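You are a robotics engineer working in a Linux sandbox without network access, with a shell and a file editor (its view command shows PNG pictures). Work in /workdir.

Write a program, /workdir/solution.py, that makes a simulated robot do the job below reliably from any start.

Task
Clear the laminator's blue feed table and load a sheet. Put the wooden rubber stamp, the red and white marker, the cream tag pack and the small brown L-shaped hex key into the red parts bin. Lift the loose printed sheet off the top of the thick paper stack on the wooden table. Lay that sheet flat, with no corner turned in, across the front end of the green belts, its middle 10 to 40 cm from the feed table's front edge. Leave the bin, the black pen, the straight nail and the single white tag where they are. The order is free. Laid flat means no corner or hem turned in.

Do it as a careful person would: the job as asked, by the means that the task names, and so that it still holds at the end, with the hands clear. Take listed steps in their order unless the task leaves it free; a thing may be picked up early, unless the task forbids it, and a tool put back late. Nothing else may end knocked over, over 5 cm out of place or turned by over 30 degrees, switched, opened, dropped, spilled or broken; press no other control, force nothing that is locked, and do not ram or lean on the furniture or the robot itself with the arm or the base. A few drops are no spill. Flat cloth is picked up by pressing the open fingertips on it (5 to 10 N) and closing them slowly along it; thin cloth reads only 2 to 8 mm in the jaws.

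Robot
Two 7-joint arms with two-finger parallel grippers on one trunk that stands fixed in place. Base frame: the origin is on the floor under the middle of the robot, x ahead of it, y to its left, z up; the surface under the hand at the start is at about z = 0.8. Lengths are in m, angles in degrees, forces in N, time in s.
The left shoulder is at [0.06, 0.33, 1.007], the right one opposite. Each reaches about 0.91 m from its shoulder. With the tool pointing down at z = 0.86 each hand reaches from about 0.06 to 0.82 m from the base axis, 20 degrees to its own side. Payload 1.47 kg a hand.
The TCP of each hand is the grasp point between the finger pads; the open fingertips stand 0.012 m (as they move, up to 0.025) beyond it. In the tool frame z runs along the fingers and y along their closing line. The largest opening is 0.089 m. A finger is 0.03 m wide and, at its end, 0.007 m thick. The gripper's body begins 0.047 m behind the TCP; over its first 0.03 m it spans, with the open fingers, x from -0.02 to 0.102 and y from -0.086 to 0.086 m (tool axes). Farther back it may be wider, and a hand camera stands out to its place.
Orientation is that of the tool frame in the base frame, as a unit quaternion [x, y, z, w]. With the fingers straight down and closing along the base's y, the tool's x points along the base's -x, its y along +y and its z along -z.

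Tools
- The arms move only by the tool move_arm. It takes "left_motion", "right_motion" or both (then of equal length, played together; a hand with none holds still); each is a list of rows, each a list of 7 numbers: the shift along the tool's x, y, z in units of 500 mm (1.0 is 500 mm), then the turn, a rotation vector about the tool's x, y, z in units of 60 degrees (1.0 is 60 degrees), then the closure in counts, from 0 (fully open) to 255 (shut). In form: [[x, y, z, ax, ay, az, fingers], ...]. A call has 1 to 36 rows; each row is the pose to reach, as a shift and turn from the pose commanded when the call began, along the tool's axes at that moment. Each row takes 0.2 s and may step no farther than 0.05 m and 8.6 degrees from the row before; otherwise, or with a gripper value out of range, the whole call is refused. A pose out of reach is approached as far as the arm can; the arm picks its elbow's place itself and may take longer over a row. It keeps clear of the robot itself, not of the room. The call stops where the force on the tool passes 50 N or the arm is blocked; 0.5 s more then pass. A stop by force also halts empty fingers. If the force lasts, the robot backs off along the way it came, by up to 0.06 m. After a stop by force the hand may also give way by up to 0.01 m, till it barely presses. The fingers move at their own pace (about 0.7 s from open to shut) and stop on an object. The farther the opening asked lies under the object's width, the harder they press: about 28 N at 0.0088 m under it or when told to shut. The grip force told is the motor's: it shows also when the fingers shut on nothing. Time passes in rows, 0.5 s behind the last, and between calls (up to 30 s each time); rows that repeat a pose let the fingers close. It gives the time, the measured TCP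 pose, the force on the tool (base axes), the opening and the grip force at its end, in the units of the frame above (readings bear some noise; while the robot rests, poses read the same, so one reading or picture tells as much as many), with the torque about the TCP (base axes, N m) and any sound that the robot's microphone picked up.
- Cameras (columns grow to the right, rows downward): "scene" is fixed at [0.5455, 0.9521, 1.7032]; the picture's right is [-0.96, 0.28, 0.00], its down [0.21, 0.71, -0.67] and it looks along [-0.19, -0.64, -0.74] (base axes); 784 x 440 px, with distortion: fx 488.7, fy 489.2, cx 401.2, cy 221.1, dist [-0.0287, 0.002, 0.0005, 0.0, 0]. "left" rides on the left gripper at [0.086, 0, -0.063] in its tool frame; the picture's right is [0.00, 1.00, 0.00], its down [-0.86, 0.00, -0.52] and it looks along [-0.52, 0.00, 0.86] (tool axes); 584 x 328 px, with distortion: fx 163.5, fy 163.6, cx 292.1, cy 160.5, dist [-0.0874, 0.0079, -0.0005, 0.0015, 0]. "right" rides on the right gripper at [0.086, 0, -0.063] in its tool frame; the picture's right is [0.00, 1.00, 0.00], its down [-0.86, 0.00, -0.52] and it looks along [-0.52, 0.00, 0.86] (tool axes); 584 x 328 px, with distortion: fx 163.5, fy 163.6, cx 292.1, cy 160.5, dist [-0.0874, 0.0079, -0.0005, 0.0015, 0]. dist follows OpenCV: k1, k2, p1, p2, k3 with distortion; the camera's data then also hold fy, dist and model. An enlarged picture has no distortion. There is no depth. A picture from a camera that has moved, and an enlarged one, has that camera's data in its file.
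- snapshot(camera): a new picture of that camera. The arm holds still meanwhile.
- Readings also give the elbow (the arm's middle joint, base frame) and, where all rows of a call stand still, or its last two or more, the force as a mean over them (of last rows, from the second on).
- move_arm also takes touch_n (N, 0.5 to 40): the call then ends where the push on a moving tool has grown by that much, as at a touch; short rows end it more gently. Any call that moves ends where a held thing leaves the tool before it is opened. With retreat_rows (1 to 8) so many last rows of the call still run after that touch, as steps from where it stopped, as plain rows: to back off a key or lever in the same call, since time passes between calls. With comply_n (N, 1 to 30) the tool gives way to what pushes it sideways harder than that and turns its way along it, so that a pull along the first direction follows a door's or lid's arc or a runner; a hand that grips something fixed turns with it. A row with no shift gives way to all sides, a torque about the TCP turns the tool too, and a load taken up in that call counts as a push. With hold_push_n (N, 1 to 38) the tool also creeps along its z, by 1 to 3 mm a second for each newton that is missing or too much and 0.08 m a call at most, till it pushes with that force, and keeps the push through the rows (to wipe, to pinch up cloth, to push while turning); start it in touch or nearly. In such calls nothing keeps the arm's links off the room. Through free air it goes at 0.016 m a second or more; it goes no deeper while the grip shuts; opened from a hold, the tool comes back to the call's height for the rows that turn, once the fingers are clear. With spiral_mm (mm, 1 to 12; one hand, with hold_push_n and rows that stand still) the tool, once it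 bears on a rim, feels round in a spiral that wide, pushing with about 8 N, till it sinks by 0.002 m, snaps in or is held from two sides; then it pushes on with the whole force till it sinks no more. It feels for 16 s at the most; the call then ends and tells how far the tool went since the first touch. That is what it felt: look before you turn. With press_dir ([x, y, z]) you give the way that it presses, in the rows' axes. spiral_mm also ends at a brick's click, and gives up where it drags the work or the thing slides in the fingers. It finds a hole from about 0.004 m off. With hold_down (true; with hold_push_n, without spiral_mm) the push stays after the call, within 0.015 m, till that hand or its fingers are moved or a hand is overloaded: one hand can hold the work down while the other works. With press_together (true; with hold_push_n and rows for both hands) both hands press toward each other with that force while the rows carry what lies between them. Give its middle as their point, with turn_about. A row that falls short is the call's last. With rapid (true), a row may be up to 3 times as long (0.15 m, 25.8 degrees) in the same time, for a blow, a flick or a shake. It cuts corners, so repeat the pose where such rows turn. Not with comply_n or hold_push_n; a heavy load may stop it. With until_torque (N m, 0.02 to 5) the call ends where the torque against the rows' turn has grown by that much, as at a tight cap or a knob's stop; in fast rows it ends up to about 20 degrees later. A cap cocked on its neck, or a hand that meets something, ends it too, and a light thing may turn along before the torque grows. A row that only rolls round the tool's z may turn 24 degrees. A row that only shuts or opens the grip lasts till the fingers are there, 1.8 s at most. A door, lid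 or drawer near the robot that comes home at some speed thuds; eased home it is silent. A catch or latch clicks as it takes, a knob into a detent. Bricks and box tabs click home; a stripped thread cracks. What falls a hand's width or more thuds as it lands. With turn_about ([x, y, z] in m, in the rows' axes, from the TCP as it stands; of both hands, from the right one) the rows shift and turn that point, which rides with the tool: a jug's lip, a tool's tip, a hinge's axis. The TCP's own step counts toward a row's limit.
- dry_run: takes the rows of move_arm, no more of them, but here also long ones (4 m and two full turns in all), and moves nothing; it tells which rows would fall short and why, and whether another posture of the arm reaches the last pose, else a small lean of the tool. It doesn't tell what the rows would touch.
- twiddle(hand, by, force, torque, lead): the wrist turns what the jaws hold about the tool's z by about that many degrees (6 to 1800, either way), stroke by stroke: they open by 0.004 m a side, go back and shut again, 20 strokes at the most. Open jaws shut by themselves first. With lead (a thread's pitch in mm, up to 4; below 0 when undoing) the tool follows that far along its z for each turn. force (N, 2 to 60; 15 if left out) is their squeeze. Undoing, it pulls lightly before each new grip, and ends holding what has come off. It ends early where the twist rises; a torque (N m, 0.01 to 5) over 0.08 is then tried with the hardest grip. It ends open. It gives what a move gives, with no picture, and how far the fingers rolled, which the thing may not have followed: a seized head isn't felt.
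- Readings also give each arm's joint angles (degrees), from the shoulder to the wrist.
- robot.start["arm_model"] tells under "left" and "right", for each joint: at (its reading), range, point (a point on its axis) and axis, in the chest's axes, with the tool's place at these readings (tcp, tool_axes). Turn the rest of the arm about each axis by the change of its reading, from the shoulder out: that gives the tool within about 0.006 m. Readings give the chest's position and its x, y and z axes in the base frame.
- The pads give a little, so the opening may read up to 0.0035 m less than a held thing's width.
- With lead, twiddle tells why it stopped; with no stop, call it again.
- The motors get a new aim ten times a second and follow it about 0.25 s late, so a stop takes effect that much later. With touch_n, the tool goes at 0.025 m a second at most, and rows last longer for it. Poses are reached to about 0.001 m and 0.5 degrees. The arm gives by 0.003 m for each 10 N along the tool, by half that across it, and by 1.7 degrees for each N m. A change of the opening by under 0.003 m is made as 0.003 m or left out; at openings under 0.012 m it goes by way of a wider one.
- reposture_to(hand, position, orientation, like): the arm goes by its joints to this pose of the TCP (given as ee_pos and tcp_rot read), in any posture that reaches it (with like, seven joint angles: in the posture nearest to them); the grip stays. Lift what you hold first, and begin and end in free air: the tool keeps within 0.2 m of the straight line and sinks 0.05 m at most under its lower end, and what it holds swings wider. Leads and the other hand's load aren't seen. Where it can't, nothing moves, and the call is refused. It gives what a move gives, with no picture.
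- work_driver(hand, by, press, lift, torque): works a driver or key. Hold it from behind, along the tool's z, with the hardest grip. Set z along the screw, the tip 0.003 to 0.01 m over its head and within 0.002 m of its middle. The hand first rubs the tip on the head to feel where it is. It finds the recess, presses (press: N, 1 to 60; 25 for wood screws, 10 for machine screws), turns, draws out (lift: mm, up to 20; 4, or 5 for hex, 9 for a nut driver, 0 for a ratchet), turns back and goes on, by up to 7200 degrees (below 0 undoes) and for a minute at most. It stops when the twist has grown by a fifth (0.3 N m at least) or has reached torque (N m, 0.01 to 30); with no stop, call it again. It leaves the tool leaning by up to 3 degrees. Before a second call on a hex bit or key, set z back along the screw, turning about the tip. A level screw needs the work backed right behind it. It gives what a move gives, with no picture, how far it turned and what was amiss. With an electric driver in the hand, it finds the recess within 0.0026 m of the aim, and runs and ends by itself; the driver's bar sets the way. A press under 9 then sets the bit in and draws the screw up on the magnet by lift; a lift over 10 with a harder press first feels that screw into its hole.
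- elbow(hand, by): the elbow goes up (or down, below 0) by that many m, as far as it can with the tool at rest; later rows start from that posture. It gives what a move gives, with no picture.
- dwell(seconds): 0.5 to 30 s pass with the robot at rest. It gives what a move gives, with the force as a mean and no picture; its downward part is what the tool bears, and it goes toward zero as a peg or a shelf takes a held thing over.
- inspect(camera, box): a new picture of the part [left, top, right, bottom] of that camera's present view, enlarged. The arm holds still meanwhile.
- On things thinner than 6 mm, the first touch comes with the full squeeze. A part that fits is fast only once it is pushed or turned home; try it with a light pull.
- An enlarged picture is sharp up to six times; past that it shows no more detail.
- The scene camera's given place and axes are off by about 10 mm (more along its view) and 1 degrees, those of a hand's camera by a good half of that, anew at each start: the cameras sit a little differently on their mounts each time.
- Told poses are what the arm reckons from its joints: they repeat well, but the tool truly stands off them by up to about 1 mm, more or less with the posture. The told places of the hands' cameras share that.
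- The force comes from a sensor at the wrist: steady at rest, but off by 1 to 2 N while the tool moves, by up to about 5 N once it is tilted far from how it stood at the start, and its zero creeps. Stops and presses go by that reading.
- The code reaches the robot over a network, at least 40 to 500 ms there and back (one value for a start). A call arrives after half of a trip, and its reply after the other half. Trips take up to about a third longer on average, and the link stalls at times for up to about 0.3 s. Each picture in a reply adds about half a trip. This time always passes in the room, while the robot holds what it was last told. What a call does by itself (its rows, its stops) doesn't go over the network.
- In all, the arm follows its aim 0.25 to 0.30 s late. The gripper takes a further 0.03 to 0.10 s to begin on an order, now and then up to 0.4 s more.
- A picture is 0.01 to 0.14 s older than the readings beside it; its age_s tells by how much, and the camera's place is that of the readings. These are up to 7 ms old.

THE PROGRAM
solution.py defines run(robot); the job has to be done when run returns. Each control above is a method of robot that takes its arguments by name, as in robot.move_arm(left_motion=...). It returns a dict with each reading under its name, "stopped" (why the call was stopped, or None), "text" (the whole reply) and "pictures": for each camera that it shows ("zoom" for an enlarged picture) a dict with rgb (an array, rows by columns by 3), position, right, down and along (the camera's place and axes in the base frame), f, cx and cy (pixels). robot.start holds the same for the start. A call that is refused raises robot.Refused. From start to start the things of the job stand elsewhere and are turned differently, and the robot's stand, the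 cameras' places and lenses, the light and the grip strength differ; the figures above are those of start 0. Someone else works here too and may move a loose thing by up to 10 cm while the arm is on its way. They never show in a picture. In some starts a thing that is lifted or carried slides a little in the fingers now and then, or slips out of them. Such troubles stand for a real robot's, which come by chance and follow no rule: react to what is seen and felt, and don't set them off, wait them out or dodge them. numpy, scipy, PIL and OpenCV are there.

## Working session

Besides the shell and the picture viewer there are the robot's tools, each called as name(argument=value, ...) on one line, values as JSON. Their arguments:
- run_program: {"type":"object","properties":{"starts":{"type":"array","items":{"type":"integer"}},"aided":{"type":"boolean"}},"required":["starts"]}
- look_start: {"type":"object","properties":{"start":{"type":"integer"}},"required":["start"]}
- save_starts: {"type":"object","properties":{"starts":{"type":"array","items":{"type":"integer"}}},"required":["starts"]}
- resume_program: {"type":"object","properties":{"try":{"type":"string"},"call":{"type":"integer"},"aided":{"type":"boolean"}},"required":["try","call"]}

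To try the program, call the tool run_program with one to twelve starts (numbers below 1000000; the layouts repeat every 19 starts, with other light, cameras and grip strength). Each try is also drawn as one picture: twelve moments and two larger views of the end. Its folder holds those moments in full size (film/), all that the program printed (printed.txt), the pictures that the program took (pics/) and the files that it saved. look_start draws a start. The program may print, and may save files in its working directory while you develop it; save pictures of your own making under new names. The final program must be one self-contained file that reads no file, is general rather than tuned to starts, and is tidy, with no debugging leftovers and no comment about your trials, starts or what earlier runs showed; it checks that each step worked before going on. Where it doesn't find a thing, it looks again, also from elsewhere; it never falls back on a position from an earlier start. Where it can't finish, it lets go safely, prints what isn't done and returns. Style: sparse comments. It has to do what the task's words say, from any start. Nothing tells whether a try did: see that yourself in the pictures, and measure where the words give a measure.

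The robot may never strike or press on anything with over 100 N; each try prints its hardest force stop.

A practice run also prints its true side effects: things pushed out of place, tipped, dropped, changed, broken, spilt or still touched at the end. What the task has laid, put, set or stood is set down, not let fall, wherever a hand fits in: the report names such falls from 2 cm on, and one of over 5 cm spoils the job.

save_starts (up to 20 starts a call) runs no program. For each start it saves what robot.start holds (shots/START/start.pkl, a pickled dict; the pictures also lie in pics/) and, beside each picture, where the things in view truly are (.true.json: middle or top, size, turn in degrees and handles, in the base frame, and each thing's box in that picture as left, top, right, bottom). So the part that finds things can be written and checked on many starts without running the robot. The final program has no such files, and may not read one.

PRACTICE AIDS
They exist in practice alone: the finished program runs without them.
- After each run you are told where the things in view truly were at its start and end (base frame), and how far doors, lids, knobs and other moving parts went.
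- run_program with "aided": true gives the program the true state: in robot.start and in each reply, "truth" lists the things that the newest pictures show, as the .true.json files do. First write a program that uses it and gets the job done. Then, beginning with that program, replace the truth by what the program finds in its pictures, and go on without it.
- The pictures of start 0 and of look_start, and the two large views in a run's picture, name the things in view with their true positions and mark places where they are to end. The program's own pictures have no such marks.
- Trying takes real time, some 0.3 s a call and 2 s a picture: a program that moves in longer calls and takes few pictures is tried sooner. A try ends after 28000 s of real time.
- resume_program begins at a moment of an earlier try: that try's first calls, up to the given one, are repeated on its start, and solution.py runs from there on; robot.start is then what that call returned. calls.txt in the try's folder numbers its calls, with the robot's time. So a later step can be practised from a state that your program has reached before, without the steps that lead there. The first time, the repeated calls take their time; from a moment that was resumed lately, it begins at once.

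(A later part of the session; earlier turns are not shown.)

```bash
cd /workdir && sed -n 1,420p solution.py
```

```text
"""Clears the laminator's feed table into the parts bin and lays the loose sheet across the belts."""
from dataclasses import dataclass

import cv2
import numpy as np
from scipy import ndimage as ndi
from scipy.optimize import differential_evolution, least_squares, minimize
from scipy.spatial.transform import Rotation as Rot
from scipy.stats import theilslopes

TABLE = 0.801
UP = np.array([0.0, 0.0, 1.0])
SHOULDER = {"left": np.array([0.06, 0.33, 1.007]), "right": np.array([0.06, -0.33, 1.007])}
OPEN = 0.089


class Trouble(Exception):
    """A step that cannot be carried out."""


def turn(axes, *degrees):
    angles = np.stack(np.broadcast_arrays(*degrees), -1)
    matrices = Rot.from_euler(axes, angles.reshape(-1, len(axes)), degrees=True).as_matrix()
    return matrices.reshape(*angles.shape[:-1], 3, 3)


def wrap(angle, period=360.0):
    return (angle + period / 2) % period - period / 2


def facing(yaw, pitch=0.0):
    """Tool axes with the fingers down and the camera on the side `yaw`; pitch raises the camera."""
    return turn("ZXY", yaw, 180.0, pitch)


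def heading(vector):
    return np.degrees(np.arctan2(vector[..., 1], vector[..., 0]))


def line(a, b, spacing=0.007):
    return np.linspace(a, b, int(np.linalg.norm(np.subtract(a, b)) / spacing) + 2)


# ---------------------------------------------------------------- arms

ELBOW = -10.0       # third joint's angle that keeps the elbow up and a little inward, clear of the paper stack


class Arm:
    """Moves one hand to poses given in the base frame."""

    def __init__(self, robot, side):
        self.robot, self.side = robot, side
        self.reply = robot.start
        self.width = OPEN
        self.p, self.R = self.measured()

    def read(self, name):
        return self.reply[f"{self.side}_{name}"]

    def measured(self):
        return np.array(self.read("ee_pos")), Rot.from_quat(self.read("tcp_rot")).as_matrix()

    def settle(self, p, R):
        """Takes (p, R) as the commanded pose if the hand got there, else the measured pose."""
        q, S = self.measured()
        miss, twist = np.linalg.norm(q - p), np.degrees(Rot.from_matrix(R.T @ S).magnitude())
        stopped = self.reply["stopped"]
        self.p, self.R = (q, S) if stopped or miss > 0.003 or twist > 1.5 else (p, R)
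        return not stopped and miss < 0.008 and twist < 3

    def rows(self, poses):
        count = int(np.clip(round(255 * (1 - self.width / OPEN)), 0, 255))
        return [[*(self.R.T @ (p - self.p) / 0.5).tolist(),
                 *(Rot.from_matrix(self.R.T @ R).as_rotvec(degrees=True) / 60).tolist(), count] for p, R in poses]

    def play(self, poses, **options):
        for i in range(0, len(poses), 36):
            part = poses[i:i + 36]
            self.reply = self.robot.move_arm(**{f"{self.side}_motion": self.rows(part)}, **options)
            if not self.settle(*part[-1]):
                return False
        return True

    def steps(self, start, end, step):
        """Poses along a straight line; the wrist rolls the way round that keeps off its limit."""
        (p0, R0), (p1, R1) = start, end
        swing = 0.0
        if max(R0[2, 2], R1[2, 2]) < -0.6:
            out = [heading(p - SHOULDER[self.side]) for p in (p0, p1)]
            yaw = [o + wrap(heading(R[:, 0]) - o) for o, R in zip(out, (R0, R1))]
            swing = yaw[1] - yaw[0] if Rot.from_matrix(R0.T @ R1).magnitude() > 0.6 else 0.0
        rest = Rot.from_matrix(R0.T @ turn("Z", -swing) @ R1).as_rotvec()
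        angle = abs(swing) + np.degrees(np.linalg.norm(rest))
        n = int(max(np.linalg.norm(p1 - p0) / step, angle / min(8.0, 250 * step + 1))) + 1
        return [(p0 + (p1 - p0) * k, turn("Z", swing * k) @ R0 @ Rot.from_rotvec(rest * k).as_matrix())
                for k in np.arange(1, n + 1) / n]

    def follow(self, waypoints, step=0.04, **options):
        poses = [(self.p, self.R)]
        for p, R in waypoints:
            poses += self.steps(poses[-1], (np.asarray(p, float), R), step)
        return self.play(poses[1:] + poses[-1:], **options)

    def move(self, p, R=None, step=0.04, **options):
        return self.follow([(p, self.R if R is None else R)], step, **options)

    def grip(self, width, **options):
        self.width = width
        self.play([(self.p, self.R)] * 6, **options)

    def posture(self, p, R):
        """Joint angles that reach a pose with the elbow up."""
        model, now = self.robot.start["arm_model"][self.side], np.array(self.read("joint angles"))
        chest = np.array(self.robot.start["chest position"])

        def misfit(angles):
            tcp, axes = np.array(model["tcp"]), np.transpose(model["tool_axes"])
            spins = Rot.from_rotvec((angles - model["at"])[:, None] * model["axis"], degrees=True).as_matrix()
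            for spin, point in zip(spins[::-1], model["point"][::-1]):
                tcp, axes = point + spin @ (tcp - point), spin @ axes
            return np.r_[1000 * (chest + tcp - p), 300 * (axes - R).ravel(), angles[2] - ELBOW, 0.2 * (angles - now)[4]]

        outward = heading(p - SHOULDER[self.side])
        guess = [-outward, 0, ELBOW, 100, 0, 60, wrap(heading(R[:, 0]) - outward)]
        return least_squares(misfit, guess).x.tolist()

    def reposture(self, p, R, like=None):
        p = np.asarray(p, float)
        try:
            self.reply = self.robot.reposture_to(hand=self.side, position=p.tolist(), like=like or self.posture(p, R),
                                                 orientation=Rot.from_matrix(R).as_quat().tolist())
        except self.robot.Refused:
            return self.move(p, R)
        return self.settle(p, R)

    def travel(self, p, R, step=0.04):
        """Moves through free air in stages. The elbow drifts as the wrist rolls, so it is set right after each."""
        poses = self.steps((self.p, self.R), (np.asarray(p, float), R), step)
        for stage in np.array_split(range(len(poses)), (len(poses) + 7) // 8):
            if not self.play([poses[k] for k in (*stage, stage[-1])]):
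                return False
            if abs(self.read("joint angles")[2] - ELBOW) > 14 and not self.reposture(self.p, self.R):
                return False
        return True


# ---------------------------------------------------------------- shapes

def block(x, y, z):
    return np.array([(a, b, c) for a in x for b in y for c in z], float)


def rod(start, end, radius):
    angle = np.linspace(0, 2 * np.pi, 12, endpoint=False)[:, None]
    axis = np.subtract(end, start) / np.linalg.norm(np.subtract(end, start))
    ring = radius * (np.cos(angle) * np.array([0, 1, 0]) + np.sin(angle) * np.cross(axis, [0, 1, 0]))
    return np.vstack([ring + start, ring + end])


def ball(centre, radius):
    k = np.arange(80) + 0.5
    z, angle = 1 - k / 40, 2.39996 * k
    return centre + radius * np.c_[np.sqrt(1 - z * z) * np.cos(angle), np.sqrt(1 - z * z) * np.sin(angle), z]


def placed(points, pose):
    """Points of a thing at pose (x, y, z, turn)."""
    return points @ turn("Z", pose[3]).T + pose[:3]


def path(*corners, spacing=0.008):
    return np.vstack([line(a, b, spacing)[:-1] for a, b in zip(corners, corners[1:])] + [corners[-1]])


def fingertip(width):
    """How far the fingertips stand beyond the TCP at an opening."""
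    return np.sqrt(0.055 ** 2 - (width / 2 - 0.009) ** 2) - 0.03


def hand_parts(width):
    """Points on the hand's edges in tool axes: both pads, both linkages, the body, then what lies out of view."""
    y, z = width / 2, fingertip(width)
    swing = np.arcsin((y - 0.009) / 0.055) + 0.485
    knee = np.array([0.009, 0.035 + 0.056 * np.sin(swing), 0.056 * np.cos(swing) - 0.091])
    root = (0.016, y + 0.014, z - 0.04)
    pad = path((0.016, y, z - 0.02), (0.016, y, z), (0.016, y + 0.007, z), (0.016, y + 0.013, z - 0.009), root)
    link = path((0.016, y, z - 0.04), root, knee + [0.003, -0.004, 0.005], knee, (0.009, 0.045, -0.075))
    body = path((0.024, 0.0, -0.047), (0.022, 0.048, -0.048), (0.028, 0.049, -0.08), spacing=0.012)
    wrist = path((0.03, 0.049, -0.095), (0.036, 0.04, -0.15), (0.035, 0.035, -0.3), spacing=0.02)
    back = path((-0.03, 0.02, -0.08), (-0.058, 0.02, -0.08), (-0.058, 0.02, -0.12), spacing=0.012)
    camera = path((0.035, 0.006, -0.108), (0.075, 0.014, -0.072), (0.097, 0.014, -0.058), (0.11, 0.014, -0.08))

    def mirrored(points, axis):
        return np.vstack([points, points * (1 - 2 * np.eye(3)[axis])])

    fingers = [mirrored(part, 0) * [1, side, 1] for part in (pad, link) for side in (1, -1)]
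    return fingers + [mirrored(part, 1) for part in (mirrored(body, 0), np.vstack([mirrored(wrist, 0), back, camera]))]


# ---------------------------------------------------------------- pictures

class View:
    """A picture with its camera; `mount` is the camera's shift and turn from its told place."""

    def __init__(self, picture, mount=np.zeros(6)):
        self.rgb = picture["rgb"]
        self.h, self.w = self.rgb.shape[:2]
        self.focal = np.array([picture["f"], picture.get("fy", picture["f"])])
        self.centre = np.array([picture["cx"], picture["cy"]])
        self.dist = np.array(picture.get("dist", np.zeros(5)), float)
        axes = np.c_[picture["right"], picture["down"], picture["along"]]
        self.told = np.array(picture["position"], float), Rot.from_matrix(axes).as_matrix()
        self.hand = []
        self.correct(mount)

    def correct(self, mount):
        p, R = self.told
        self.p, self.R = p + R @ mount[:3], R @ Rot.from_rotvec(mount[3:6]).as_matrix()

    def project(self, points):
        d = (np.asarray(points, float) - self.p) @ self.R
        depth = np.maximum(d[..., 2], 1e-3)
        x, y = (d[..., 0] / depth).clip(-9, 9), (d[..., 1] / depth).clip(-9, 9)
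        k1, k2, p1, p2, _ = self.dist
        r2 = x * x + y * y
        gain = np.maximum(1 + k1 * r2 + k2 * r2 * r2, 0.6)
        u = x * gain + 2 * p1 * x * y + p2 * (r2 + 2 * x * x)
        v = y * gain + 2 * p2 * x * y + p1 * (r2 + 2 * y * y)
        return (np.stack([u, v], -1) * self.focal + self.centre).clip(-9000, 9000)

    def rays(self, pixels):
        flat = ((np.asarray(pixels, float) - self.centre) / self.focal).reshape(-1, 1, 2)
        flat = cv2.undistortPointsIter(flat, np.eye(3), self.dist, None, None, (3, 30, 1e-8)).reshape(-1, 2)
        return np.c_[flat, np.ones(len(flat))]

    def on_plane(self, pixels, z):
        d = self.rays(pixels) @ self.R.T
        return self.p + d * (z - self.p[2]) / np.minimum(d[:, 2:], -1e-3)

    def overhead(self, image, xs, ys, z):
        """The image as seen from above on the plane z: rows run along x, columns along y."""
        uv = self.project(np.stack(np.broadcast_arrays(xs[:, None], ys, z), -1)).astype(np.float32)
        return cv2.remap(image.astype(np.float32), uv[..., 0], uv[..., 1], cv2.INTER_LINEAR)

    def box(self, points):
        uv = self.project(points).reshape(-1, 2)
        size = np.array([self.w - 1, self.h - 1])
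        low = uv.min(0).clip(0, size - 20)
        return np.r_[low, uv.max(0).clip(low + 20, size)].tolist()

    def outline(self, pieces):
        """Mask of convex pieces, as (window of the picture, mask within it)."""
        if self.dist.any():
            pieces = [np.linspace(p[:, None], p, 7).reshape(-1, 3) if len(p) <= 8 else p for p in pieces]
        polygons = [self.project(piece) for piece in pieces]
        every, size = np.vstack(polygons), [self.w - 1, self.h - 1]
        low = np.floor(every.min(0)).clip(0, size).astype(int)
        high = np.ceil(every.max(0)).clip(0, size).astype(int) + 1
        mask = np.zeros((high - low)[::-1], np.uint8)
        for polygon in polygons:
            cv2.fillConvexPoly(mask, cv2.convexHull(np.round((polygon - low) * 16).astype(np.int32)), 1, cv2.LINE_8, 4)
        return np.s_[low[1]:high[1], low[0]:high[0]], mask.astype(bool)

    def cover(self, pieces, margin):
        """Mask of convex pieces, grown by an angle in radians."""
        mask = np.zeros((self.h, self.w), np.uint8)
        if len(pieces):
            window, part = self.outline(pieces)
            mask[window] = part
        return cv2.dilate(mask, np.ones((2 * int(margin * self.focal[0] + 1) + 1,) * 2, np.uint8)).astype(bool)


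class Eye:
    """The camera on a hand."""

    def __init__(self, arm):
        self.arm, self.mount, self.white = arm, np.zeros(6), np.ones(3, np.float32)
        self.lens = View(arm.robot.start["pictures"][arm.side])
        p, R = self.lens.told
        self.seat = arm.R.T @ (p - arm.p), arm.R.T @ R

    def look(self, points=None):
        """The whole view, or an enlarged part that holds the points."""
        arm = self.arm
        if points is None:
            picture = arm.robot.snapshot(camera=arm.side)["pictures"][arm.side]
        else:
            self.lens.told = arm.p + arm.R @ self.seat[0], arm.R @ self.seat[1]
            self.lens.correct(self.mount)
            picture = arm.robot.inspect(camera=arm.side, box=self.lens.box(points))["pictures"]["zoom"]
        view = View(picture, self.mount)
        view.hand = [part @ arm.R.T + arm.p for part in hand_parts(arm.read("opening"))[:5]]
        return view


def labelled(wood, warm):
    """The wood together with the label that it frames."""
    frame = ndi.binary_closing(warm, iterations=2)
    holes, count = ndi.label(ndi.binary_fill_holes(frame) & ~frame)
    grown = ndi.grey_dilation(holes, 9) * (warm | (holes > 0))
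    wooden = np.bincount(grown[wood], minlength=count + 1) > 0.3 * np.bincount(grown[warm], minlength=count + 1)
    return wood | wooden[grown] & (grown > 0)


def colours(view, white):
    """Stores with a view its colour classes, given the colour of the bare table top."""
    rgb = cv2.GaussianBlur(view.rgb.astype(np.float32), (0, 0), 0.8) / white + 2
    R, G, B = np.moveaxis(rgb, -1, 0)
    # In glare a clipped blue tells nothing of a tint, and a clipped red is judged by the blue.
    full_red, full_green, full_blue = np.moveaxis(cv2.blur(view.rgb, (3, 3)) > 248, -1, 0)
    b = np.where(full_blue, 1, B / G)
    r = np.maximum(R / G, full_red * (1.5 - 0.5 * b))
    level = np.percentile(G, 90)
    red = ((r > 1.6) & (b > 0.7) | (r > 2.4)) & (R > 26)
    view.balanced, view.hidden = rgb, view.cover(view.hand, 0.02)
    view.classes = {
        "red": red,
        "wood": (r > 1.13) & (b < 0.73) & (R > 30) & ~red,
        "cream": (r > 0.95) & (r < 1.17) & (b > 0.7) & (b < 0.925 + 0.03 * full_green) & (G > 0.5 * level),
        "white": (r > 0.88) & (r < 1.25) & (b > 0.925) & (b < 1.2) & (G > 0.4 * level),
    }
    view.classes["wood"] = labelled(view.classes["wood"], r > 1.13) & ~red
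    smooth = cv2.GaussianBlur(b, (0, 0), 1.3)
    bare = np.median(smooth[view.classes["white"]]).clip(0.985, 1.02) if view.classes["white"].any() else 1.0
    view.classes["ivory"] = (view.classes["cream"] | view.classes["white"]) & (smooth < bare - 0.03)
    view.votes = {name: np.where(view.hidden, 0, np.where(shown, 1, -1)).astype(np.int8)
                  for name, shown in view.classes.items()}
    view.votes["wood"][red] = view.votes["cream"][full_blue] = view.votes["ivory"][full_blue] = 0
    return view


def blobs(mask, least):
    """Pixel lists (column, row) of a mask's patches, the largest first."""
    count, labels, stats, _ = cv2.connectedComponentsWithStats(mask.astype(np.uint8), connectivity=4)
    order = [i for i in np.argsort(-stats[:, 4]) if i and stats[i, 4] >= least]
    return [np.argwhere(labels == i)[:, ::-1] for i in order[:6]]


# ---------------------------------------------------------------- feed table and camera mount

BELTS = np.array([-0.222, -0.09, 0.0, 0.1075, 0.209])       # from the middle of the feed table


def blue(top):
    return (top[..., 2] > 1.7 * top[..., 0]) & (top[..., 2] > 1.2 * top[..., 1]) & (top[..., 2] > 40)


def rough_table(view):
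    """Front edge (x) and middle (y) of the feed table from the front bar of its blue frame, or None."""
    xs, ys = np.arange(0.0, 0.7, 0.005), np.arange(-0.8, 1.0, 0.005)
    bars = blobs(ndi.binary_opening(blue(view.overhead(view.rgb, xs, ys, TABLE)), np.ones((2, 25))), 250)
    if not bars:
        return None
    y, x = ys[bars[0][:, 0]], xs[bars[0][:, 1]]
    return (np.percentile(x, 10), (y.min() + y.max()) / 2) if 0.7 < np.ptp(y) < 0.9 else None


def front_edge(views, front, middle):
    xs, ys = front + np.arange(-0.08, 0.08, 0.001), middle + np.arange(-0.15, 0.15, 0.005)
    bars = [blue(view.overhead(view.rgb, xs, ys, TABLE)) for view in views]
    edges = np.concatenate([xs[bar.argmax(0)][bar.sum(0) > 12] for bar in bars])
    return np.median(edges) if len(edges) else front


def table_white(views, front, middle):
    xs, ys = front + np.arange(0.1, 0.45, 0.004), middle + np.arange(-0.3, 0.25, 0.004)
    top = np.concatenate([view.overhead(view.rgb, xs, ys, TABLE).reshape(-1, 3) for view in views])
    top = top[(top.max(1) < 245) & (top.min(1) > 0.7 * top.max(1)) & (top.min(1) > 20)]
    top = top[top[:, 1] > 0.6 * np.percentile(top[:, 1], 80)]
    return np.median(top / top[:, 1:2], 0).astype(np.float32)


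def belt_points(view, white, front, middle):
    """Rays (camera axes) to points on the belts' centre lines, and the points' y."""
    xs, ys = front + np.arange(0.12, 0.7, 0.008), middle + np.arange(-0.33, 0.33, 0.001)
    shown = view.rgb / white * ~view.cover(view.hand, 0.06)[..., None]
    top = ndi.gaussian_filter1d(view.overhead(shown, xs, ys, TABLE), 1.2, axis=1)
    belts = (top[..., 0] < 0.96 * top[..., 1]) & (top[..., 0] < 0.6 * ndi.grey_closing(top[..., 0], (1, 65)))
    points = []
    for x, row, belt in zip(xs, top, belts):
        for span, in ndi.find_objects(ndi.label(belt)[0]):
            if not 36 < span.stop - span.start < 58 or span.start < 16 or span.stop > len(ys) - 17:
                continue
            dark, edges = np.median(row[span, 0]), []
            for end, way in ((span.start, -1), (span.stop - 1, 1)):
                index = end + way * np.arange(-6, 15)
                bare, light = row[index[-4:]].mean(0), row[index, 0]
                half = (bare[0] + dark) / 2
                k = np.argmax(light > half)
                if k and bare.min() > 0.86 * bare.max() and bare[0] > 1.7 * dark:
                    edges.append(index[k - 1] + way * (half - light[k - 1]) / (light[k] - light[k - 1]))
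            if len(edges) == 2:
                points.append([x, ys[0] + 0.001 * np.mean(edges), TABLE])
    points = np.reshape(points, (-1, 3))
    return (points - view.p) @ view.R, points[:, 1]


def calibrate(views, white, front, middle):
    """The camera mount that makes the belts straight and the same in all views, and the belts' middle."""
    rays, ys = zip(*[belt_points(view, white, front, middle) for view in views])
    order = np.sort(np.concatenate(ys))
    counts = np.searchsorted(order, order + 0.012) - np.searchsorted(order, order - 0.012)
    lines = []
    for y in order[np.argsort(-counts)][:np.count_nonzero(counts > 20)]:
        if all(abs(y - other) > 0.06 for other in lines):
            lines.append(y)
    if len(lines) < 3:
        raise Trouble("the belts are not clear enough to check the camera against")
    nearest = [np.abs(y[:, None] - lines).argmin(1) for y in ys]

    def misfit(a):
        errors = [a[:3] / 0.006, a[3:6] / 0.01, a[6:7] / 0.05]
        for view, d, k in zip(views, rays, nearest):
            view.correct(a[:6])
            d = d @ view.R.T
            points = view.p + d * (TABLE - view.p[2]) / d[:, 2:]
            noise = 0.0005 + 0.5 * np.linalg.norm(points - view.p, axis=1) / view.focal[0]
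            errors.append((points[:, 1] - a[7:][k] - a[6] * (points[:, 0] - front - 0.3)) / noise)
        return np.concatenate(errors)
```

run_program(starts=[267,268,269,270,271,272,273,274,275,276,277,278], aided=false)

```text
start 267: the program ran to its end; ended at 383 s after 210 calls; force stops 0; side effects: none; picture: runs/041_start267/film.png
truly, at the start (base frame, m): rubber stamp middle [0.5, 0.326, 0.84], turned -81.0 degrees; parts bin middle [0.73, 0.21, 0.864], turned 0.0 degrees; hex key middle [0.587, 0.32, 0.803], turned -29.0 degrees; outsize tag pack middle [0.322, 0.209, 0.819], turned -11.0 degrees; marker pen middle [0.468, 0.05, 0.809], turned 161.0 degrees; printed sheet middle [0.395, 0.811, 1.048], its own corners [[0.2, 1.005, 1.048], [0.291, 0.557, 1.048], [0.59, 0.618, 1.048], [0.499, 1.066, 1.048]], 100% lying open; feed belts top [0.44, 0.215, 0.802], turned -90.0 degrees; front belt roller middle [0.254, 0.216, 0.774], turned to 0.0 degrees (shut 0.0, open 360.0)
truly, at the end (base frame, m): rubber stamp middle [0.709, 0.194, 0.853], turned 3.0 degrees; parts bin middle [0.73, 0.21, 0.864], turned 0.0 degrees; outsize tag pack middle [0.726, 0.157, 0.833], turned 0.0 degrees; marker pen middle [0.737, 0.218, 0.818], turned 120.0 degrees; printed sheet middle [0.436, 0.212, 0.802], its own corners [[0.284, 0.441, 0.802], [0.284, -0.016, 0.802], [0.588, -0.017, 0.802], [0.589, 0.44, 0.802]], 100% lying open; feed belts top [0.44, 0.215, 0.802], turned -90.0 degrees; front belt roller middle [0.254, 0.216, 0.774], turned to 0.0 degrees (shut 0.0, open 360.0)
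truly, parts that move: front belt roller turns from 0 (shut) to 360 (open) degrees: 0 at the start, 0 to 0 on the way, 0 at the end; side guide slides from 0 (shut) to 30 (open) mm: 0 at the start, 0 to 0 on the way, 0 at the end; guide clamp screw turns from 0 (shut) to 180 (open) degrees: 0 at the start, 0 to 0 on the way, 0 at the end; conveyor belts slides from 0 (shut) to 500000 (open) mm: 0 at the start, 0 to 0 on the way, 0 at the end; knee stop slides from 0 (shut) to 8 (open) mm: 0 at the start, 0 to 0 on the way, 0 at the end
Trying again: the marker slipped out.
Done.

start 268: the program ran to its end; ended at 337 s after 186 calls; force stops 0; side effects: none; picture: runs/041_start268/film.png
truly, at the start (base frame, m): rubber stamp middle [0.509, 0.171, 0.84], turned -124.0 degrees; parts bin middle [0.73, 0.11, 0.864], turned 0.0 degrees; hex key middle [0.501, 0.019, 0.803], turned 103.0 degrees; outsize tag pack middle [0.326, 0.111, 0.819], turned 101.0 degrees; marker pen middle [0.403, -0.043, 0.809], turned -14.0 degrees; printed sheet middle [0.395, 0.711, 1.048], its own corners [[0.2, 0.905, 1.048], [0.291, 0.457, 1.048], [0.59, 0.518, 1.048], [0.499, 0.966, 1.048]], 100% lying open; feed belts top [0.44, 0.115, 0.802], turned -90.0 degrees
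truly, at the end (base frame, m): rubber stamp middle [0.715, 0.043, 0.844], turned 177.0 degrees; parts bin middle [0.73, 0.11, 0.864], turned 0.0 degrees; hex key middle [0.753, 0.124, 0.807], turned -148.0 degrees; outsize tag pack middle [0.725, 0.101, 0.837], turned 178.0 degrees; marker pen middle [0.739, 0.119, 0.817], turned -62.0 degrees; printed sheet middle [0.44, 0.113, 0.802], its own corners [[0.293, 0.345, 0.802], [0.282, -0.111, 0.802], [0.587, -0.119, 0.802], [0.598, 0.338, 0.802]], 100% lying open; feed belts top [0.44, 0.115, 0.802], turned -90.0 degrees; front belt roller middle [0.254, 0.116, 0.774], turned to 0.0 degrees (shut 0.0, open 360.0)
truly, parts that move: front belt roller turns from 0 (shut) to 360 (open) degrees: 0 at the start, 0 to 0 on the way, 0 at the end; side guide slides from 0 (shut) to 30 (open) mm: 0 at the start, 0 to 0 on the way, 0 at the end; guide clamp screw turns from 0 (shut) to 180 (open) degrees: 0 at the start, 0 to 0 on the way, 0 at the end; knee stop slides from 0 (shut) to 8 (open) mm: 0 at the start, 0 to 0 on the way, 0 at the end; conveyor belts slides from 0 (shut) to 500000 (open) mm: 0 at the start, 0 to 0 on the way, 0 at the end
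Done.

start 269: the program ran to its end; ended at 502 s after 270 calls; force stops 0; side effects: none; picture: runs/041_start269/film.png
truly, at the start (base frame, m): rubber stamp middle [0.53, 0.07, 0.84], turned -90.0 degrees; parts bin middle [0.73, 0.11, 0.864], turned 0.0 degrees; hex key middle [0.432, 0.107, 0.803], turned -90.0 degrees; outsize tag pack middle [0.32, 0.17, 0.819], turned -90.0 degrees; marker pen middle [0.44, -0.02, 0.809], turned 0.0 degrees; printed sheet middle [0.395, 0.711, 1.048], its own corners [[0.2, 0.905, 1.048], [0.291, 0.457, 1.048], [0.59, 0.518, 1.048], [0.499, 0.966, 1.048]], 100% lying open; feed belts top [0.44, 0.115, 0.802], turned -90.0 degrees; guide clamp screw middle [0.5, 0.488, 0.859], turned to 0.0 degrees (shut 0.0, open 180.0); blank tag middle [0.487, 0.411, 0.8], its own corners [[0.434, 0.421, 0.8], [0.443, 0.38, 0.8], [0.539, 0.401, 0.8], [0.53, 0.442, 0.8]], 100% lying open
truly, at the end (base frame, m): rubber stamp middle [0.731, 0.097, 0.845], turned -45.0 degrees; parts bin middle [0.73, 0.11, 0.864], turned 0.0 degrees; outsize tag pack middle [0.72, 0.066, 0.823], turned -48.0 degrees; marker pen middle [0.757, 0.147, 0.817], turned -60.0 degrees; printed sheet middle [0.439, 0.115, 0.802], its own corners [[0.292, 0.346, 0.802], [0.282, -0.111, 0.802], [0.587, -0.117, 0.802], [0.596, 0.34, 0.802]], 100% lying open; feed belts top [0.44, 0.115, 0.802], turned -90.0 degrees; front belt roller middle [0.254, 0.116, 0.774], turned to 0.0 degrees (shut 0.0, open 360.0)
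truly, parts that move: guide clamp screw turns from 0 (shut) to 180 (open) degrees: 0 at the start, 0 to 0 on the way, 0 at the end; front belt roller turns from 0 (shut) to 360 (open) degrees: 0 at the start, 0 to 0 on the way, 0 at the end; side guide slides from 0 (shut) to 30 (open) mm: 0 at the start, 0 to 0 on the way, 0 at the end; conveyor belts slides from 0 (shut) to 500000 (open) mm: 0 at the start, 0 to 0 on the way, -0 at the end
Trying again: the marker was missed.
Trying again: the tag pack slipped out.
Trying again: the tag pack slipped out.
Done.

start 270: the program ran to its end; ended at 328 s after 178 calls; force stops 0; side effects: none; picture: runs/041_start270/film.png
truly, at the start (base frame, m): rubber stamp middle [0.563, 0.269, 0.84], turned -76.0 degrees; parts bin middle [0.73, 0.16, 0.864], turned 0.0 degrees; hex key middle [0.417, 0.071, 0.803], turned -65.0 degrees; outsize tag pack middle [0.524, 0.213, 0.819], turned -26.0 degrees; marker pen middle [0.396, -0.002, 0.809], turned -170.0 degrees; printed sheet middle [0.395, 0.761, 1.048], its own corners [[0.2, 0.955, 1.048], [0.291, 0.507, 1.048], [0.59, 0.568, 1.048], [0.499, 1.016, 1.048]], 100% lying open; feed belts top [0.44, 0.165, 0.802], turned -90.0 degrees; front belt roller middle [0.254, 0.166, 0.774], turned to 0.0 degrees (shut 0.0, open 360.0)
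truly, at the end (base frame, m): rubber stamp middle [0.718, 0.111, 0.844], turned -69.0 degrees; parts bin middle [0.73, 0.16, 0.864], turned 0.0 degrees; outsize tag pack middle [0.746, 0.181, 0.836], turned 6.0 degrees; marker pen middle [0.73, 0.168, 0.815], turned 119.0 degrees; printed sheet middle [0.433, 0.163, 0.802], its own corners [[0.277, 0.389, 0.802], [0.284, -0.068, 0.802], [0.589, -0.063, 0.802], [0.582, 0.394, 0.802]], 100% lying open; feed belts top [0.44, 0.165, 0.802], turned -90.0 degrees; front belt roller middle [0.254, 0.166, 0.774], turned to 0.0 degrees (shut 0.0, open 360.0)
truly, parts that move: front belt roller turns from 0 (shut) to 360 (open) degrees: 0 at the start, 0 to 0 on the way, 0 at the end; side guide slides from 0 (shut) to 30 (open) mm: 0 at the start, 0 to 0 on the way, 0 at the end; guide clamp screw turns from 0 (shut) to 180 (open) degrees: 0 at the start, 0 to 0 on the way, 0 at the end; knee stop slides from 0 (shut) to 8 (open) mm: 0 at the start, 0 to 0 on the way, 0 at the end; conveyor belts slides from 0 (shut) to 500000 (open) mm: 0 at the start, 0 to 0 on the way, 0 at the end
Done.

start 271: the program ran to its end; ended at 367 s after 180 calls; force stops 0; side effects: none; picture: runs/041_start271/film.png
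truly, at the start (base frame, m): rubber stamp middle [0.502, 0.271, 0.84], turned -150.0 degrees; parts bin middle [0.73, 0.16, 0.864], turned 0.0 degrees; hex key middle [0.423, 0.274, 0.803], turned -165.0 degrees; outsize tag pack middle [0.367, 0.372, 0.819], turned 165.0 degrees; marker pen middle [0.381, 0.019, 0.809], turned -6.0 degrees; printed sheet middle [0.395, 0.761, 1.048], its own corners [[0.2, 0.955, 1.048], [0.291, 0.507, 1.048], [0.59, 0.568, 1.048], [0.499, 1.016, 1.048]], 100% lying open; feed belts top [0.44, 0.165, 0.802], turned -90.0 degrees; printed sheet bundle middle [0.394, 0.791, 1.032], turned -79.0 degrees; printed sheet bundle middle [0.395, 0.791, 1.009], turned -78.0 degrees; printed sheet bundle middle [0.396, 0.791, 0.987], turned -79.0 degrees; guide clamp screw middle [0.5, 0.538, 0.859], turned to 0.0 degrees (shut 0.0, open 180.0); printed sheet bundle middle [0.395, 0.792, 0.964], turned -79.0 degrees; printed sheet bundle middle [0.395, 0.791, 0.941], turned -79.0 degrees; front belt roller middle [0.254, 0.166, 0.774], turned to 0.0 degrees (shut 0.0, open 360.0); blank tag middle [0.486, 0.461, 0.8], its own corners [[0.434, 0.471, 0.8], [0.443, 0.43, 0.8], [0.539, 0.451, 0.8], [0.53, 0.492, 0.8]], 100% lying open; side guide middle [0.575, 0.447, 0.823], slid to 0.0 (shut 0.0, open 0.03)
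truly, at the end (base frame, m): rubber stamp middle [0.756, 0.203, 0.847], turned 123.0 degrees; parts bin middle [0.73, 0.16, 0.864], turned 0.0 degrees; outsize tag pack middle [0.717, 0.14, 0.836], turned 175.0 degrees; marker pen middle [0.735, 0.165, 0.817], turned -61.0 degrees; printed sheet middle [0.438, 0.164, 0.802], its own corners [[0.286, 0.393, 0.802], [0.285, -0.064, 0.802], [0.59, -0.064, 0.802], [0.591, 0.393, 0.802]], 100% lying open; feed belts top [0.44, 0.165, 0.802], turned -90.0 degrees; front belt roller middle [0.254, 0.166, 0.774], turned to 0.0 degrees (shut 0.0, open 360.0)
truly, parts that move: guide clamp screw turns from 0 (shut) to 180 (open) degrees: 0 at the start, 0 to 0 on the way, 0 at the end; front belt roller turns from 0 (shut) to 360 (open) degrees: 0 at the start, 0 to 0 on the way, 0 at the end; side guide slides from 0 (shut) to 30 (open) mm: 0 at the start, 0 to 0 on the way, -0 at the end; conveyor belts slides from 0 (shut) to 500000 (open) mm: 0 at the start, 0 to 0 on the way, 0 at the end
Done.

start 272: the program ran to its end; ended at 347 s after 185 calls; force stops 0; side effects: none; picture: runs/041_start272/film.png
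truly, at the start (base frame, m): rubber stamp middle [0.53, 0.12, 0.84], turned -90.0 degrees; parts bin middle [0.73, 0.16, 0.864], turned 0.0 degrees; hex key middle [0.432, 0.157, 0.803], turned -90.0 degrees; outsize tag pack middle [0.32, 0.22, 0.819], turned -90.0 degrees; marker pen middle [0.44, 0.03, 0.809], turned 0.0 degrees; printed sheet middle [0.395, 0.761, 1.048], its own corners [[0.2, 0.955, 1.048], [0.291, 0.507, 1.048], [0.59, 0.568, 1.048], [0.499, 1.016, 1.048]], 100% lying open; feed belts top [0.44, 0.165, 0.802], turned -90.0 degrees; guide clamp screw middle [0.5, 0.538, 0.859], turned to 0.0 degrees (shut 0.0, open 180.0); printed sheet bundle middle [0.394, 0.791, 1.032], turned -79.0 degrees; printed sheet bundle middle [0.395, 0.791, 1.009], turned -78.0 degrees; printed sheet bundle middle [0.396, 0.791, 0.987], turned -79.0 degrees; blank tag middle [0.487, 0.461, 0.8], its own corners [[0.434, 0.471, 0.8], [0.443, 0.43, 0.8], [0.539, 0.451, 0.8], [0.53, 0.492, 0.8]], 100% lying open; side guide middle [0.576, 0.447, 0.823], slid to 0.0 (shut 0.0, open 0.03); printed sheet bundle middle [0.395, 0.791, 0.964], turned -79.0 degrees; pen cap middle [0.551, 0.443, 0.805], turned -89.0 degrees; front belt roller middle [0.254, 0.166, 0.774], turned to 0.0 degrees (shut 0.0, open 360.0)
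truly, at the end (base frame, m): rubber stamp middle [0.705, 0.173, 0.844], turned -62.0 degrees; parts bin middle [0.73, 0.16, 0.864], turned 0.0 degrees; outsize tag pack middle [0.732, 0.111, 0.834], turned 0.0 degrees; marker pen middle [0.737, 0.169, 0.817], turned -59.0 degrees; printed sheet middle [0.433, 0.165, 0.802], its own corners [[0.279, 0.392, 0.802], [0.282, -0.065, 0.802], [0.587, -0.063, 0.802], [0.584, 0.394, 0.802]], 100% lying open; feed belts top [0.44, 0.165, 0.802], turned -90.0 degrees; front belt roller middle [0.254, 0.166, 0.774], turned to 0.0 degrees (shut 0.0, open 360.0)
truly, parts that move: guide clamp screw turns from 0 (shut) to 180 (open) degrees: 0 at the start, 0 to 0 on the way, 0 at the end; side guide slides from 0 (shut) to 30 (open) mm: 0 at the start, 0 to 0 on the way, 0 at the end; front belt roller turns from 0 (shut) to 360 (open) degrees: 0 at the start, 0 to 0 on the way, 0 at the end; knee stop slides from 0 (shut) to 8 (open) mm: 0 at the start, 0 to 0 on the way, 0 at the end; conveyor belts slides from 0 (shut) to 500000 (open) mm: 0 at the start, 0 to 0 on the way, 0 at the end
Done.

start 273: the program ran to its end; ended at 364 s after 182 calls; force stops 0; side effects: none; picture: runs/041_start273/film.png
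truly, at the start (base frame, m): rubber stamp middle [0.545, 0.161, 0.84], turned 123.0 degrees; parts bin middle [0.73, 0.11, 0.864], turned 0.0 degrees; hex key middle [0.362, 0.023, 0.803], turned 131.0 degrees; outsize tag pack middle [0.433, 0.321, 0.819], turned 9.0 degrees; marker pen middle [0.447, 0.18, 0.809], turned 3.0 degrees; printed sheet middle [0.395, 0.711, 1.048], its own corners [[0.2, 0.905, 1.048], [0.291, 0.457, 1.048], [0.59, 0.518, 1.048], [0.499, 0.966, 1.048]], 100% lying open; feed belts top [0.44, 0.115, 0.802], turned -90.0 degrees; front belt roller middle [0.254, 0.116, 0.774], turned to 0.0 degrees (shut 0.0, open 360.0)
truly, at the end (base frame, m): rubber stamp middle [0.716, 0.061, 0.844], turned 120.0 degrees; parts bin middle [0.73, 0.11, 0.864], turned 0.0 degrees; outsize tag pack middle [0.742, 0.137, 0.835], turned 18.0 degrees; marker pen middle [0.726, 0.11, 0.814], turned -60.0 degrees; printed sheet middle [0.426, 0.116, 0.802], its own corners [[0.265, 0.338, 0.802], [0.282, -0.118, 0.802], [0.587, -0.107, 0.802], [0.57, 0.35, 0.802]], 100% lying open; feed belts top [0.44, 0.115, 0.802], turned -90.0 degrees; front belt roller middle [0.254, 0.116, 0.774], turned to 0.0 degrees (shut 0.0, open 360.0)
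truly, parts that move: front belt roller turns from 0 (shut) to 360 (open) degrees: 0 at the start, 0 to 0 on the way, 0 at the end; side guide slides from 0 (shut) to 30 (open) mm: 0 at the start, 0 to 0 on the way, 0 at the end; guide clamp screw turns from 0 (shut) to 180 (open) degrees: 0 at the start, 0 to 0 on the way, 0 at the end; knee stop slides from 0 (shut) to 8 (open) mm: 0 at the start, 0 to 0 on the way, 0 at the end; conveyor belts slides from 0 (shut) to 500000 (open) mm: 0 at the start, 0 to 0 on the way, 0 at the end
Done.

start 274: the program ran to its end; ended at 395 s after 212 calls; force stops 0; side effects: none; picture: runs/041_start274/film.png
truly, at the start (base frame, m): rubber stamp middle [0.53, 0.07, 0.84], turned -90.0 degrees; parts bin middle [0.73, 0.11, 0.864], turned 0.0 degrees; hex key middle [0.432, 0.108, 0.803], turned -90.0 degrees; outsize tag pack middle [0.32, 0.17, 0.819], turned -90.0 degrees; marker pen middle [0.44, -0.02, 0.809], turned 0.0 degrees; printed sheet middle [0.395, 0.711, 1.048], its own corners [[0.2, 0.905, 1.048], [0.291, 0.457, 1.048], [0.59, 0.518, 1.048], [0.499, 0.966, 1.048]], 100% lying open; feed belts top [0.44, 0.115, 0.802], turned -90.0 degrees; guide clamp screw middle [0.5, 0.488, 0.859], turned to 0.0 degrees (shut 0.0, open 180.0); front belt roller middle [0.254, 0.116, 0.774], turned to 0.0 degrees (shut 0.0, open 360.0); blank tag middle [0.486, 0.411, 0.8], its own corners [[0.434, 0.421, 0.8], [0.443, 0.38, 0.8], [0.539, 0.401, 0.8], [0.53, 0.442, 0.8]], 100% lying open; pen cap middle [0.551, 0.393, 0.805], turned -89.0 degrees; side guide middle [0.575, 0.397, 0.823], slid to 0.0 (shut 0.0, open 0.03); printed sheet bundle middle [0.394, 0.741, 1.032], turned -79.0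 degrees
truly, at the end (base frame, m): rubber stamp middle [0.691, 0.031, 0.821], turned -39.0 degrees; parts bin middle [0.73, 0.11, 0.864], turned 0.0 degrees; hex key middle [0.758, 0.152, 0.807], turned 135.0 degrees; outsize tag pack middle [0.728, 0.119, 0.823], turned 137.0 degrees; marker pen middle [0.727, 0.068, 0.814], turned -40.0 degrees; printed sheet middle [0.439, 0.114, 0.802], its own corners [[0.293, 0.347, 0.802], [0.281, -0.11, 0.802], [0.586, -0.118, 0.802], [0.598, 0.339, 0.802]], 100% lying open; feed belts top [0.44, 0.115, 0.802], turned -90.0 degrees; front belt roller middle [0.254, 0.116, 0.774], turned to 0.0 degrees (shut 0.0, open 360.0)
truly, parts that move: guide clamp screw turns from 0 (shut) to 180 (open) degrees: 0 at the start, 0 to 0 on the way, 0 at the end; front belt roller turns from 0 (shut) to 360 (open) degrees: 0 at the start, 0 to 0 on the way, 0 at the end; side guide slides from 0 (shut) to 30 (open) mm: 0 at the start, 0 to 0 on the way, 0 at the end; knee stop slides from 0 (shut) to 8 (open) mm: 0 at the start, 0 to 0 on the way, 0 at the end; conveyor belts slides from 0 (shut) to 500000 (open) mm: 0 at the start, 0 to 0 on the way, 0 at the end
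Trying again: the marker slipped out.
Done.

start 275: the program ran to its end; ended at 354 s after 185 calls; force stops 0; side effects: none; picture: runs/041_start275/film.png
truly, at the start (base frame, m): rubber stamp middle [0.53, 0.12, 0.84], turned -90.0 degrees; parts bin middle [0.73, 0.16, 0.864], turned 0.0 degrees; hex key middle [0.432, 0.157, 0.803], turned -90.0 degrees; outsize tag pack middle [0.32, 0.22, 0.819], turned -90.0 degrees; marker pen middle [0.44, 0.03, 0.809], turned 0.0 degrees; printed sheet middle [0.395, 0.761, 1.048], its own corners [[0.2, 0.955, 1.048], [0.291, 0.507, 1.048], [0.59, 0.568, 1.048], [0.499, 1.016, 1.048]], 100% lying open; feed belts top [0.44, 0.165, 0.802], turned -90.0 degrees; printed sheet bundle middle [0.394, 0.791, 1.032], turned -79.0 degrees; printed sheet bundle middle [0.395, 0.791, 1.009], turned -78.0 degrees; guide clamp screw middle [0.5, 0.538, 0.859], turned to 0.0 degrees (shut 0.0, open 180.0); printed sheet bundle middle [0.396, 0.791, 0.987], turned -79.0 degrees
truly, at the end (base frame, m): rubber stamp middle [0.703, 0.149, 0.852], turned -6.0 degrees; parts bin middle [0.73, 0.16, 0.864], turned 0.0 degrees; hex key middle [0.73, 0.209, 0.807], turned -164.0 degrees; outsize tag pack middle [0.729, 0.11, 0.834], turned -2.0 degrees; marker pen middle [0.736, 0.171, 0.817], turned -59.0 degrees; printed sheet middle [0.435, 0.164, 0.802], its own corners [[0.281, 0.391, 0.802], [0.285, -0.066, 0.802], [0.59, -0.063, 0.802], [0.586, 0.394, 0.802]], 100% lying open; feed belts top [0.44, 0.165, 0.802], turned -90.0 degrees; front belt roller middle [0.254, 0.166, 0.774], turned to 0.0 degrees (shut 0.0, open 360.0)
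truly, parts that move: guide clamp screw turns from 0 (shut) to 180 (open) degrees: 0 at the start, 0 to 0 on the way, 0 at the end; front belt roller turns from 0 (shut) to 360 (open) degrees: 0 at the start, 0 to 0 on the way, 0 at the end; side guide slides from 0 (shut) to 30 (open) mm: 0 at the start, 0 to 0 on the way, 0 at the end; conveyor belts slides from 0 (shut) to 500000 (open) mm: 0 at the start, 0 to 0 on the way, 0 at the end
Done.

start 276: the program ran to its end; ended at 321 s after 175 calls; force stops 0; side effects: none; picture: runs/041_start276/film.png
truly, at the start (base frame, m): rubber stamp middle [0.53, 0.12, 0.84], turned -90.0 degrees; parts bin middle [0.73, 0.16, 0.864], turned 0.0 degrees; hex key middle [0.432, 0.157, 0.803], turned -90.0 degrees; outsize tag pack middle [0.32, 0.22, 0.819], turned -90.0 degrees; marker pen middle [0.44, 0.03, 0.809], turned 0.0 degrees; printed sheet middle [0.395, 0.761, 1.048], its own corners [[0.2, 0.955, 1.048], [0.291, 0.507, 1.048], [0.59, 0.568, 1.048], [0.499, 1.016, 1.048]], 100% lying open; feed belts top [0.44, 0.165, 0.802], turned -90.0 degrees; guide clamp screw middle [0.5, 0.538, 0.859], turned to 0.0 degrees (shut 0.0, open 180.0)
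truly, at the end (base frame, m): rubber stamp middle [0.769, 0.233, 0.822], turned -40.0 degrees; parts bin middle [0.73, 0.16, 0.864], turned 0.0 degrees; outsize tag pack middle [0.732, 0.152, 0.823], turned 130.0 degrees; marker pen middle [0.747, 0.177, 0.813], turned -47.0 degrees; printed sheet middle [0.438, 0.163, 0.802], its own corners [[0.285, 0.391, 0.802], [0.285, -0.066, 0.802], [0.59, -0.065, 0.802], [0.59, 0.392, 0.802]], 100% lying open; feed belts top [0.44, 0.165, 0.802], turned -90.0 degrees; front belt roller middle [0.254, 0.166, 0.774], turned to 0.0 degrees (shut 0.0, open 360.0)
truly, parts that move: guide clamp screw turns from 0 (shut) to 180 (open) degrees: 0 at the start, 0 to 0 on the way, 0 at the end; front belt roller turns from 0 (shut) to 360 (open) degrees: 0 at the start, 0 to 0 on the way, 0 at the end; side guide slides from 0 (shut) to 30 (open) mm: 0 at the start, 0 to 0 on the way, 0 at the end; conveyor belts slides from 0 (shut) to 500000 (open) mm: 0 at the start, 0 to 0 on the way, 0 at the end
Done.

start 277: the program ran to its end; ended at 388 s after 177 calls; force stops 0; side effects: none; picture: runs/041_start277/film.png
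truly, at the start (base frame, m): rubber stamp middle [0.53, 0.07, 0.84], turned -90.0 degrees; parts bin middle [0.73, 0.11, 0.864], turned 0.0 degrees; hex key middle [0.432, 0.107, 0.803], turned -90.0 degrees; outsize tag pack middle [0.32, 0.17, 0.819], turned -90.0 degrees; marker pen middle [0.44, -0.02, 0.809], turned 0.0 degrees; printed sheet middle [0.395, 0.711, 1.048], its own corners [[0.2, 0.905, 1.048], [0.291, 0.457, 1.048], [0.59, 0.518, 1.048], [0.499, 0.966, 1.048]], 100% lying open; feed belts top [0.44, 0.115, 0.802], turned -90.0 degrees
truly, at the end (base frame, m): rubber stamp middle [0.715, 0.051, 0.844], turned -56.0 degrees; parts bin middle [0.73, 0.11, 0.864], turned 0.0 degrees; outsize tag pack middle [0.738, 0.112, 0.837], turned 178.0 degrees; marker pen middle [0.731, 0.091, 0.814], turned -63.0 degrees; printed sheet middle [0.436, 0.113, 0.802], its own corners [[0.285, 0.342, 0.802], [0.283, -0.115, 0.802], [0.588, -0.116, 0.802], [0.59, 0.341, 0.802]], 100% lying open; feed belts top [0.44, 0.115, 0.802], turned -90.0 degrees; front belt roller middle [0.254, 0.116, 0.774], turned to 0.0 degrees (shut 0.0, open 360.0)
truly, parts that move: front belt roller turns from 0 (shut) to 360 (open) degrees: 0 at the start, 0 to 0 on the way, 0 at the end; side guide slides from 0 (shut) to 30 (open) mm: 0 at the start, 0 to 0 on the way, 0 at the end; guide clamp screw turns from 0 (shut) to 180 (open) degrees: 0 at the start, 0 to 0 on the way, 0 at the end; knee stop slides from 0 (shut) to 8 (open) mm: 0 at the start, 0 to 0 on the way, 0 at the end; conveyor belts slides from 0 (shut) to 500000 (open) mm: 0 at the start, 0 to 0.1 on the way, 0.1 at the end
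Done.

start 278: the program ran to its end; ended at 406 s after 215 calls; force stops 0; side effects: none; picture: runs/041_start278/film.png
truly, at the start (base frame, m): rubber stamp middle [0.608, 0.113, 0.84], turned 77.0 degrees; parts bin middle [0.73, 0.11, 0.864], turned 0.0 degrees; hex key middle [0.385, -0.059, 0.803], turned -31.0 degrees; outsize tag pack middle [0.428, 0.187, 0.819], turned -124.0 degrees; marker pen middle [0.531, -0.029, 0.809], turned 7.0 degrees; printed sheet middle [0.395, 0.711, 1.048], its own corners [[0.2, 0.905, 1.048], [0.291, 0.457, 1.048], [0.59, 0.518, 1.048], [0.499, 0.966, 1.048]], 100% lying open; feed belts top [0.44, 0.115, 0.802], turned -90.0 degrees
truly, at the end (base frame, m): rubber stamp middle [0.757, 0.168, 0.846], turned 125.0 degrees; parts bin middle [0.73, 0.11, 0.864], turned 0.0 degrees; outsize tag pack middle [0.727, 0.097, 0.837], turned -2.0 degrees; marker pen middle [0.736, 0.114, 0.814], turned -60.0 degrees; printed sheet middle [0.424, 0.116, 0.802], its own corners [[0.263, 0.338, 0.802], [0.281, -0.119, 0.802], [0.586, -0.107, 0.802], [0.568, 0.35, 0.802]], 100% lying open; feed belts top [0.44, 0.115, 0.802], turned -90.0 degrees; front belt roller middle [0.254, 0.116, 0.774], turned to 0.0 degrees (shut 0.0, open 360.0)
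truly, parts that move: front belt roller turns from 0 (shut) to 360 (open) degrees: 0 at the start, 0 to 0 on the way, 0 at the end; side guide slides from 0 (shut) to 30 (open) mm: 0 at the start, 0 to 0 on the way, 0 at the end; guide clamp screw turns from 0 (shut) to 180 (open) degrees: 0 at the start, 0 to 0 on the way, 0 at the end; knee stop slides from 0 (shut) to 8 (open) mm: 0 at the start, 0 to 0 on the way, 0 at the end; conveyor belts slides from 0 (shut) to 500000 (open) mm: 0 at the start, 0 to 0 on the way, 0 at the end
Trying again: the tag pack slipped out.
Done.
```

```bash
cd /workdir && cat dev/t32.py && python3 dev/t32.py 041 && ls -la m.png m2.png && for d in runs/041_*; do echo $d; cat $d/printed.txt; done
```

```text
import sys,glob,json,numpy as np
from PIL import Image,ImageDraw
idx=sys.argv[1]
tiles=[];last=[]
for d in sorted(glob.glob(f'/workdir/runs/{idx}_*')):
    z=sorted(glob.glob(d+'/pics/*_zoom.json'))
    bins=[]
    for j in z:
        c=json.load(open(j)); im=np.array(Image.open(j[:-4]+'png').convert('RGB')).astype(float)
        red=((im[...,0]>1.8*im[...,1])&(im[...,0]>40)).mean()
        if abs(c['position'][2]-1.161)<0.01 and red>0.25: bins.append(j[:-4]+'png')
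    print(d.split('/')[-1],[b.split('/')[-1][:3] for b in bins])
    im=Image.open(bins[int(sys.argv[2]) if len(sys.argv)>2 else 0]).convert('RGB'); im.thumbnail((390,330))
    im=im.point(lambda v:int(255*(v/255)**0.7)); ImageDraw.Draw(im).text((4,4),d.split('_')[-1],fill='yellow'); tiles.append(im)
    im=Image.open(z[-1][:-4]+'png').convert('RGB'); im.thumbnail((520,300)); ImageDraw.Draw(im).text((4,4),d.split('_')[-1],fill='yellow'); last.append(im)
def mont(t,n,w,h,name):
    W=Image.new('RGB',(n*w,h*((len(t)+n-1)//n)))
    for i,m in enumerate(t): W.paste(m,((i%n)*w,(i//n)*h))
    W.save(name)
mont(tiles,4,390,222,'/workdir/m.png'); mont(last,3,520,300,'/workdir/m2.png')
041_start267 ['073', '104', '142', '178', '214']
041_start268 ['077', '118', '155', '188']
041_start269 ['073', '109', '148', '174', '206', '245', '280']
041_start270 ['067', '108', '143', '176']
041_start271 ['068', '108', '147', '182']
041_start272 ['072', '111', '151', '185']
041_start273 ['072', '114', '150', '183']
041_start274 ['068', '109', '148', '182', '217']
041_start275 ['070', '109', '149', '185']
041_start276 ['068', '107', '142', '174']
041_start277 ['070', '111', '145', '178']
041_start278 ['069', '110', '145', '186', '220']
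-rw-r--r-- 1 agent agent 1389965 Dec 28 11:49 m.png
-rw-r--r-- 1 agent agent 2390299 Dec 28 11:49 m2.png
runs/041_start267
Trying again: the marker slipped out.
Done.
runs/041_start268
Done.
runs/041_start269
Trying again: the marker was missed.
Trying again: the tag pack slipped out.
Trying again: the tag pack slipped out.
Done.
runs/041_start270
Done.
runs/041_start271
Done.
runs/041_start272
Done.
runs/041_start273
Done.
runs/041_start274
Trying again: the marker slipped out.
Done.
runs/041_start275
Done.
runs/041_start276
Done.
runs/041_start277
Done.
runs/041_start278
Trying again: the tag pack slipped out.
Done.
```

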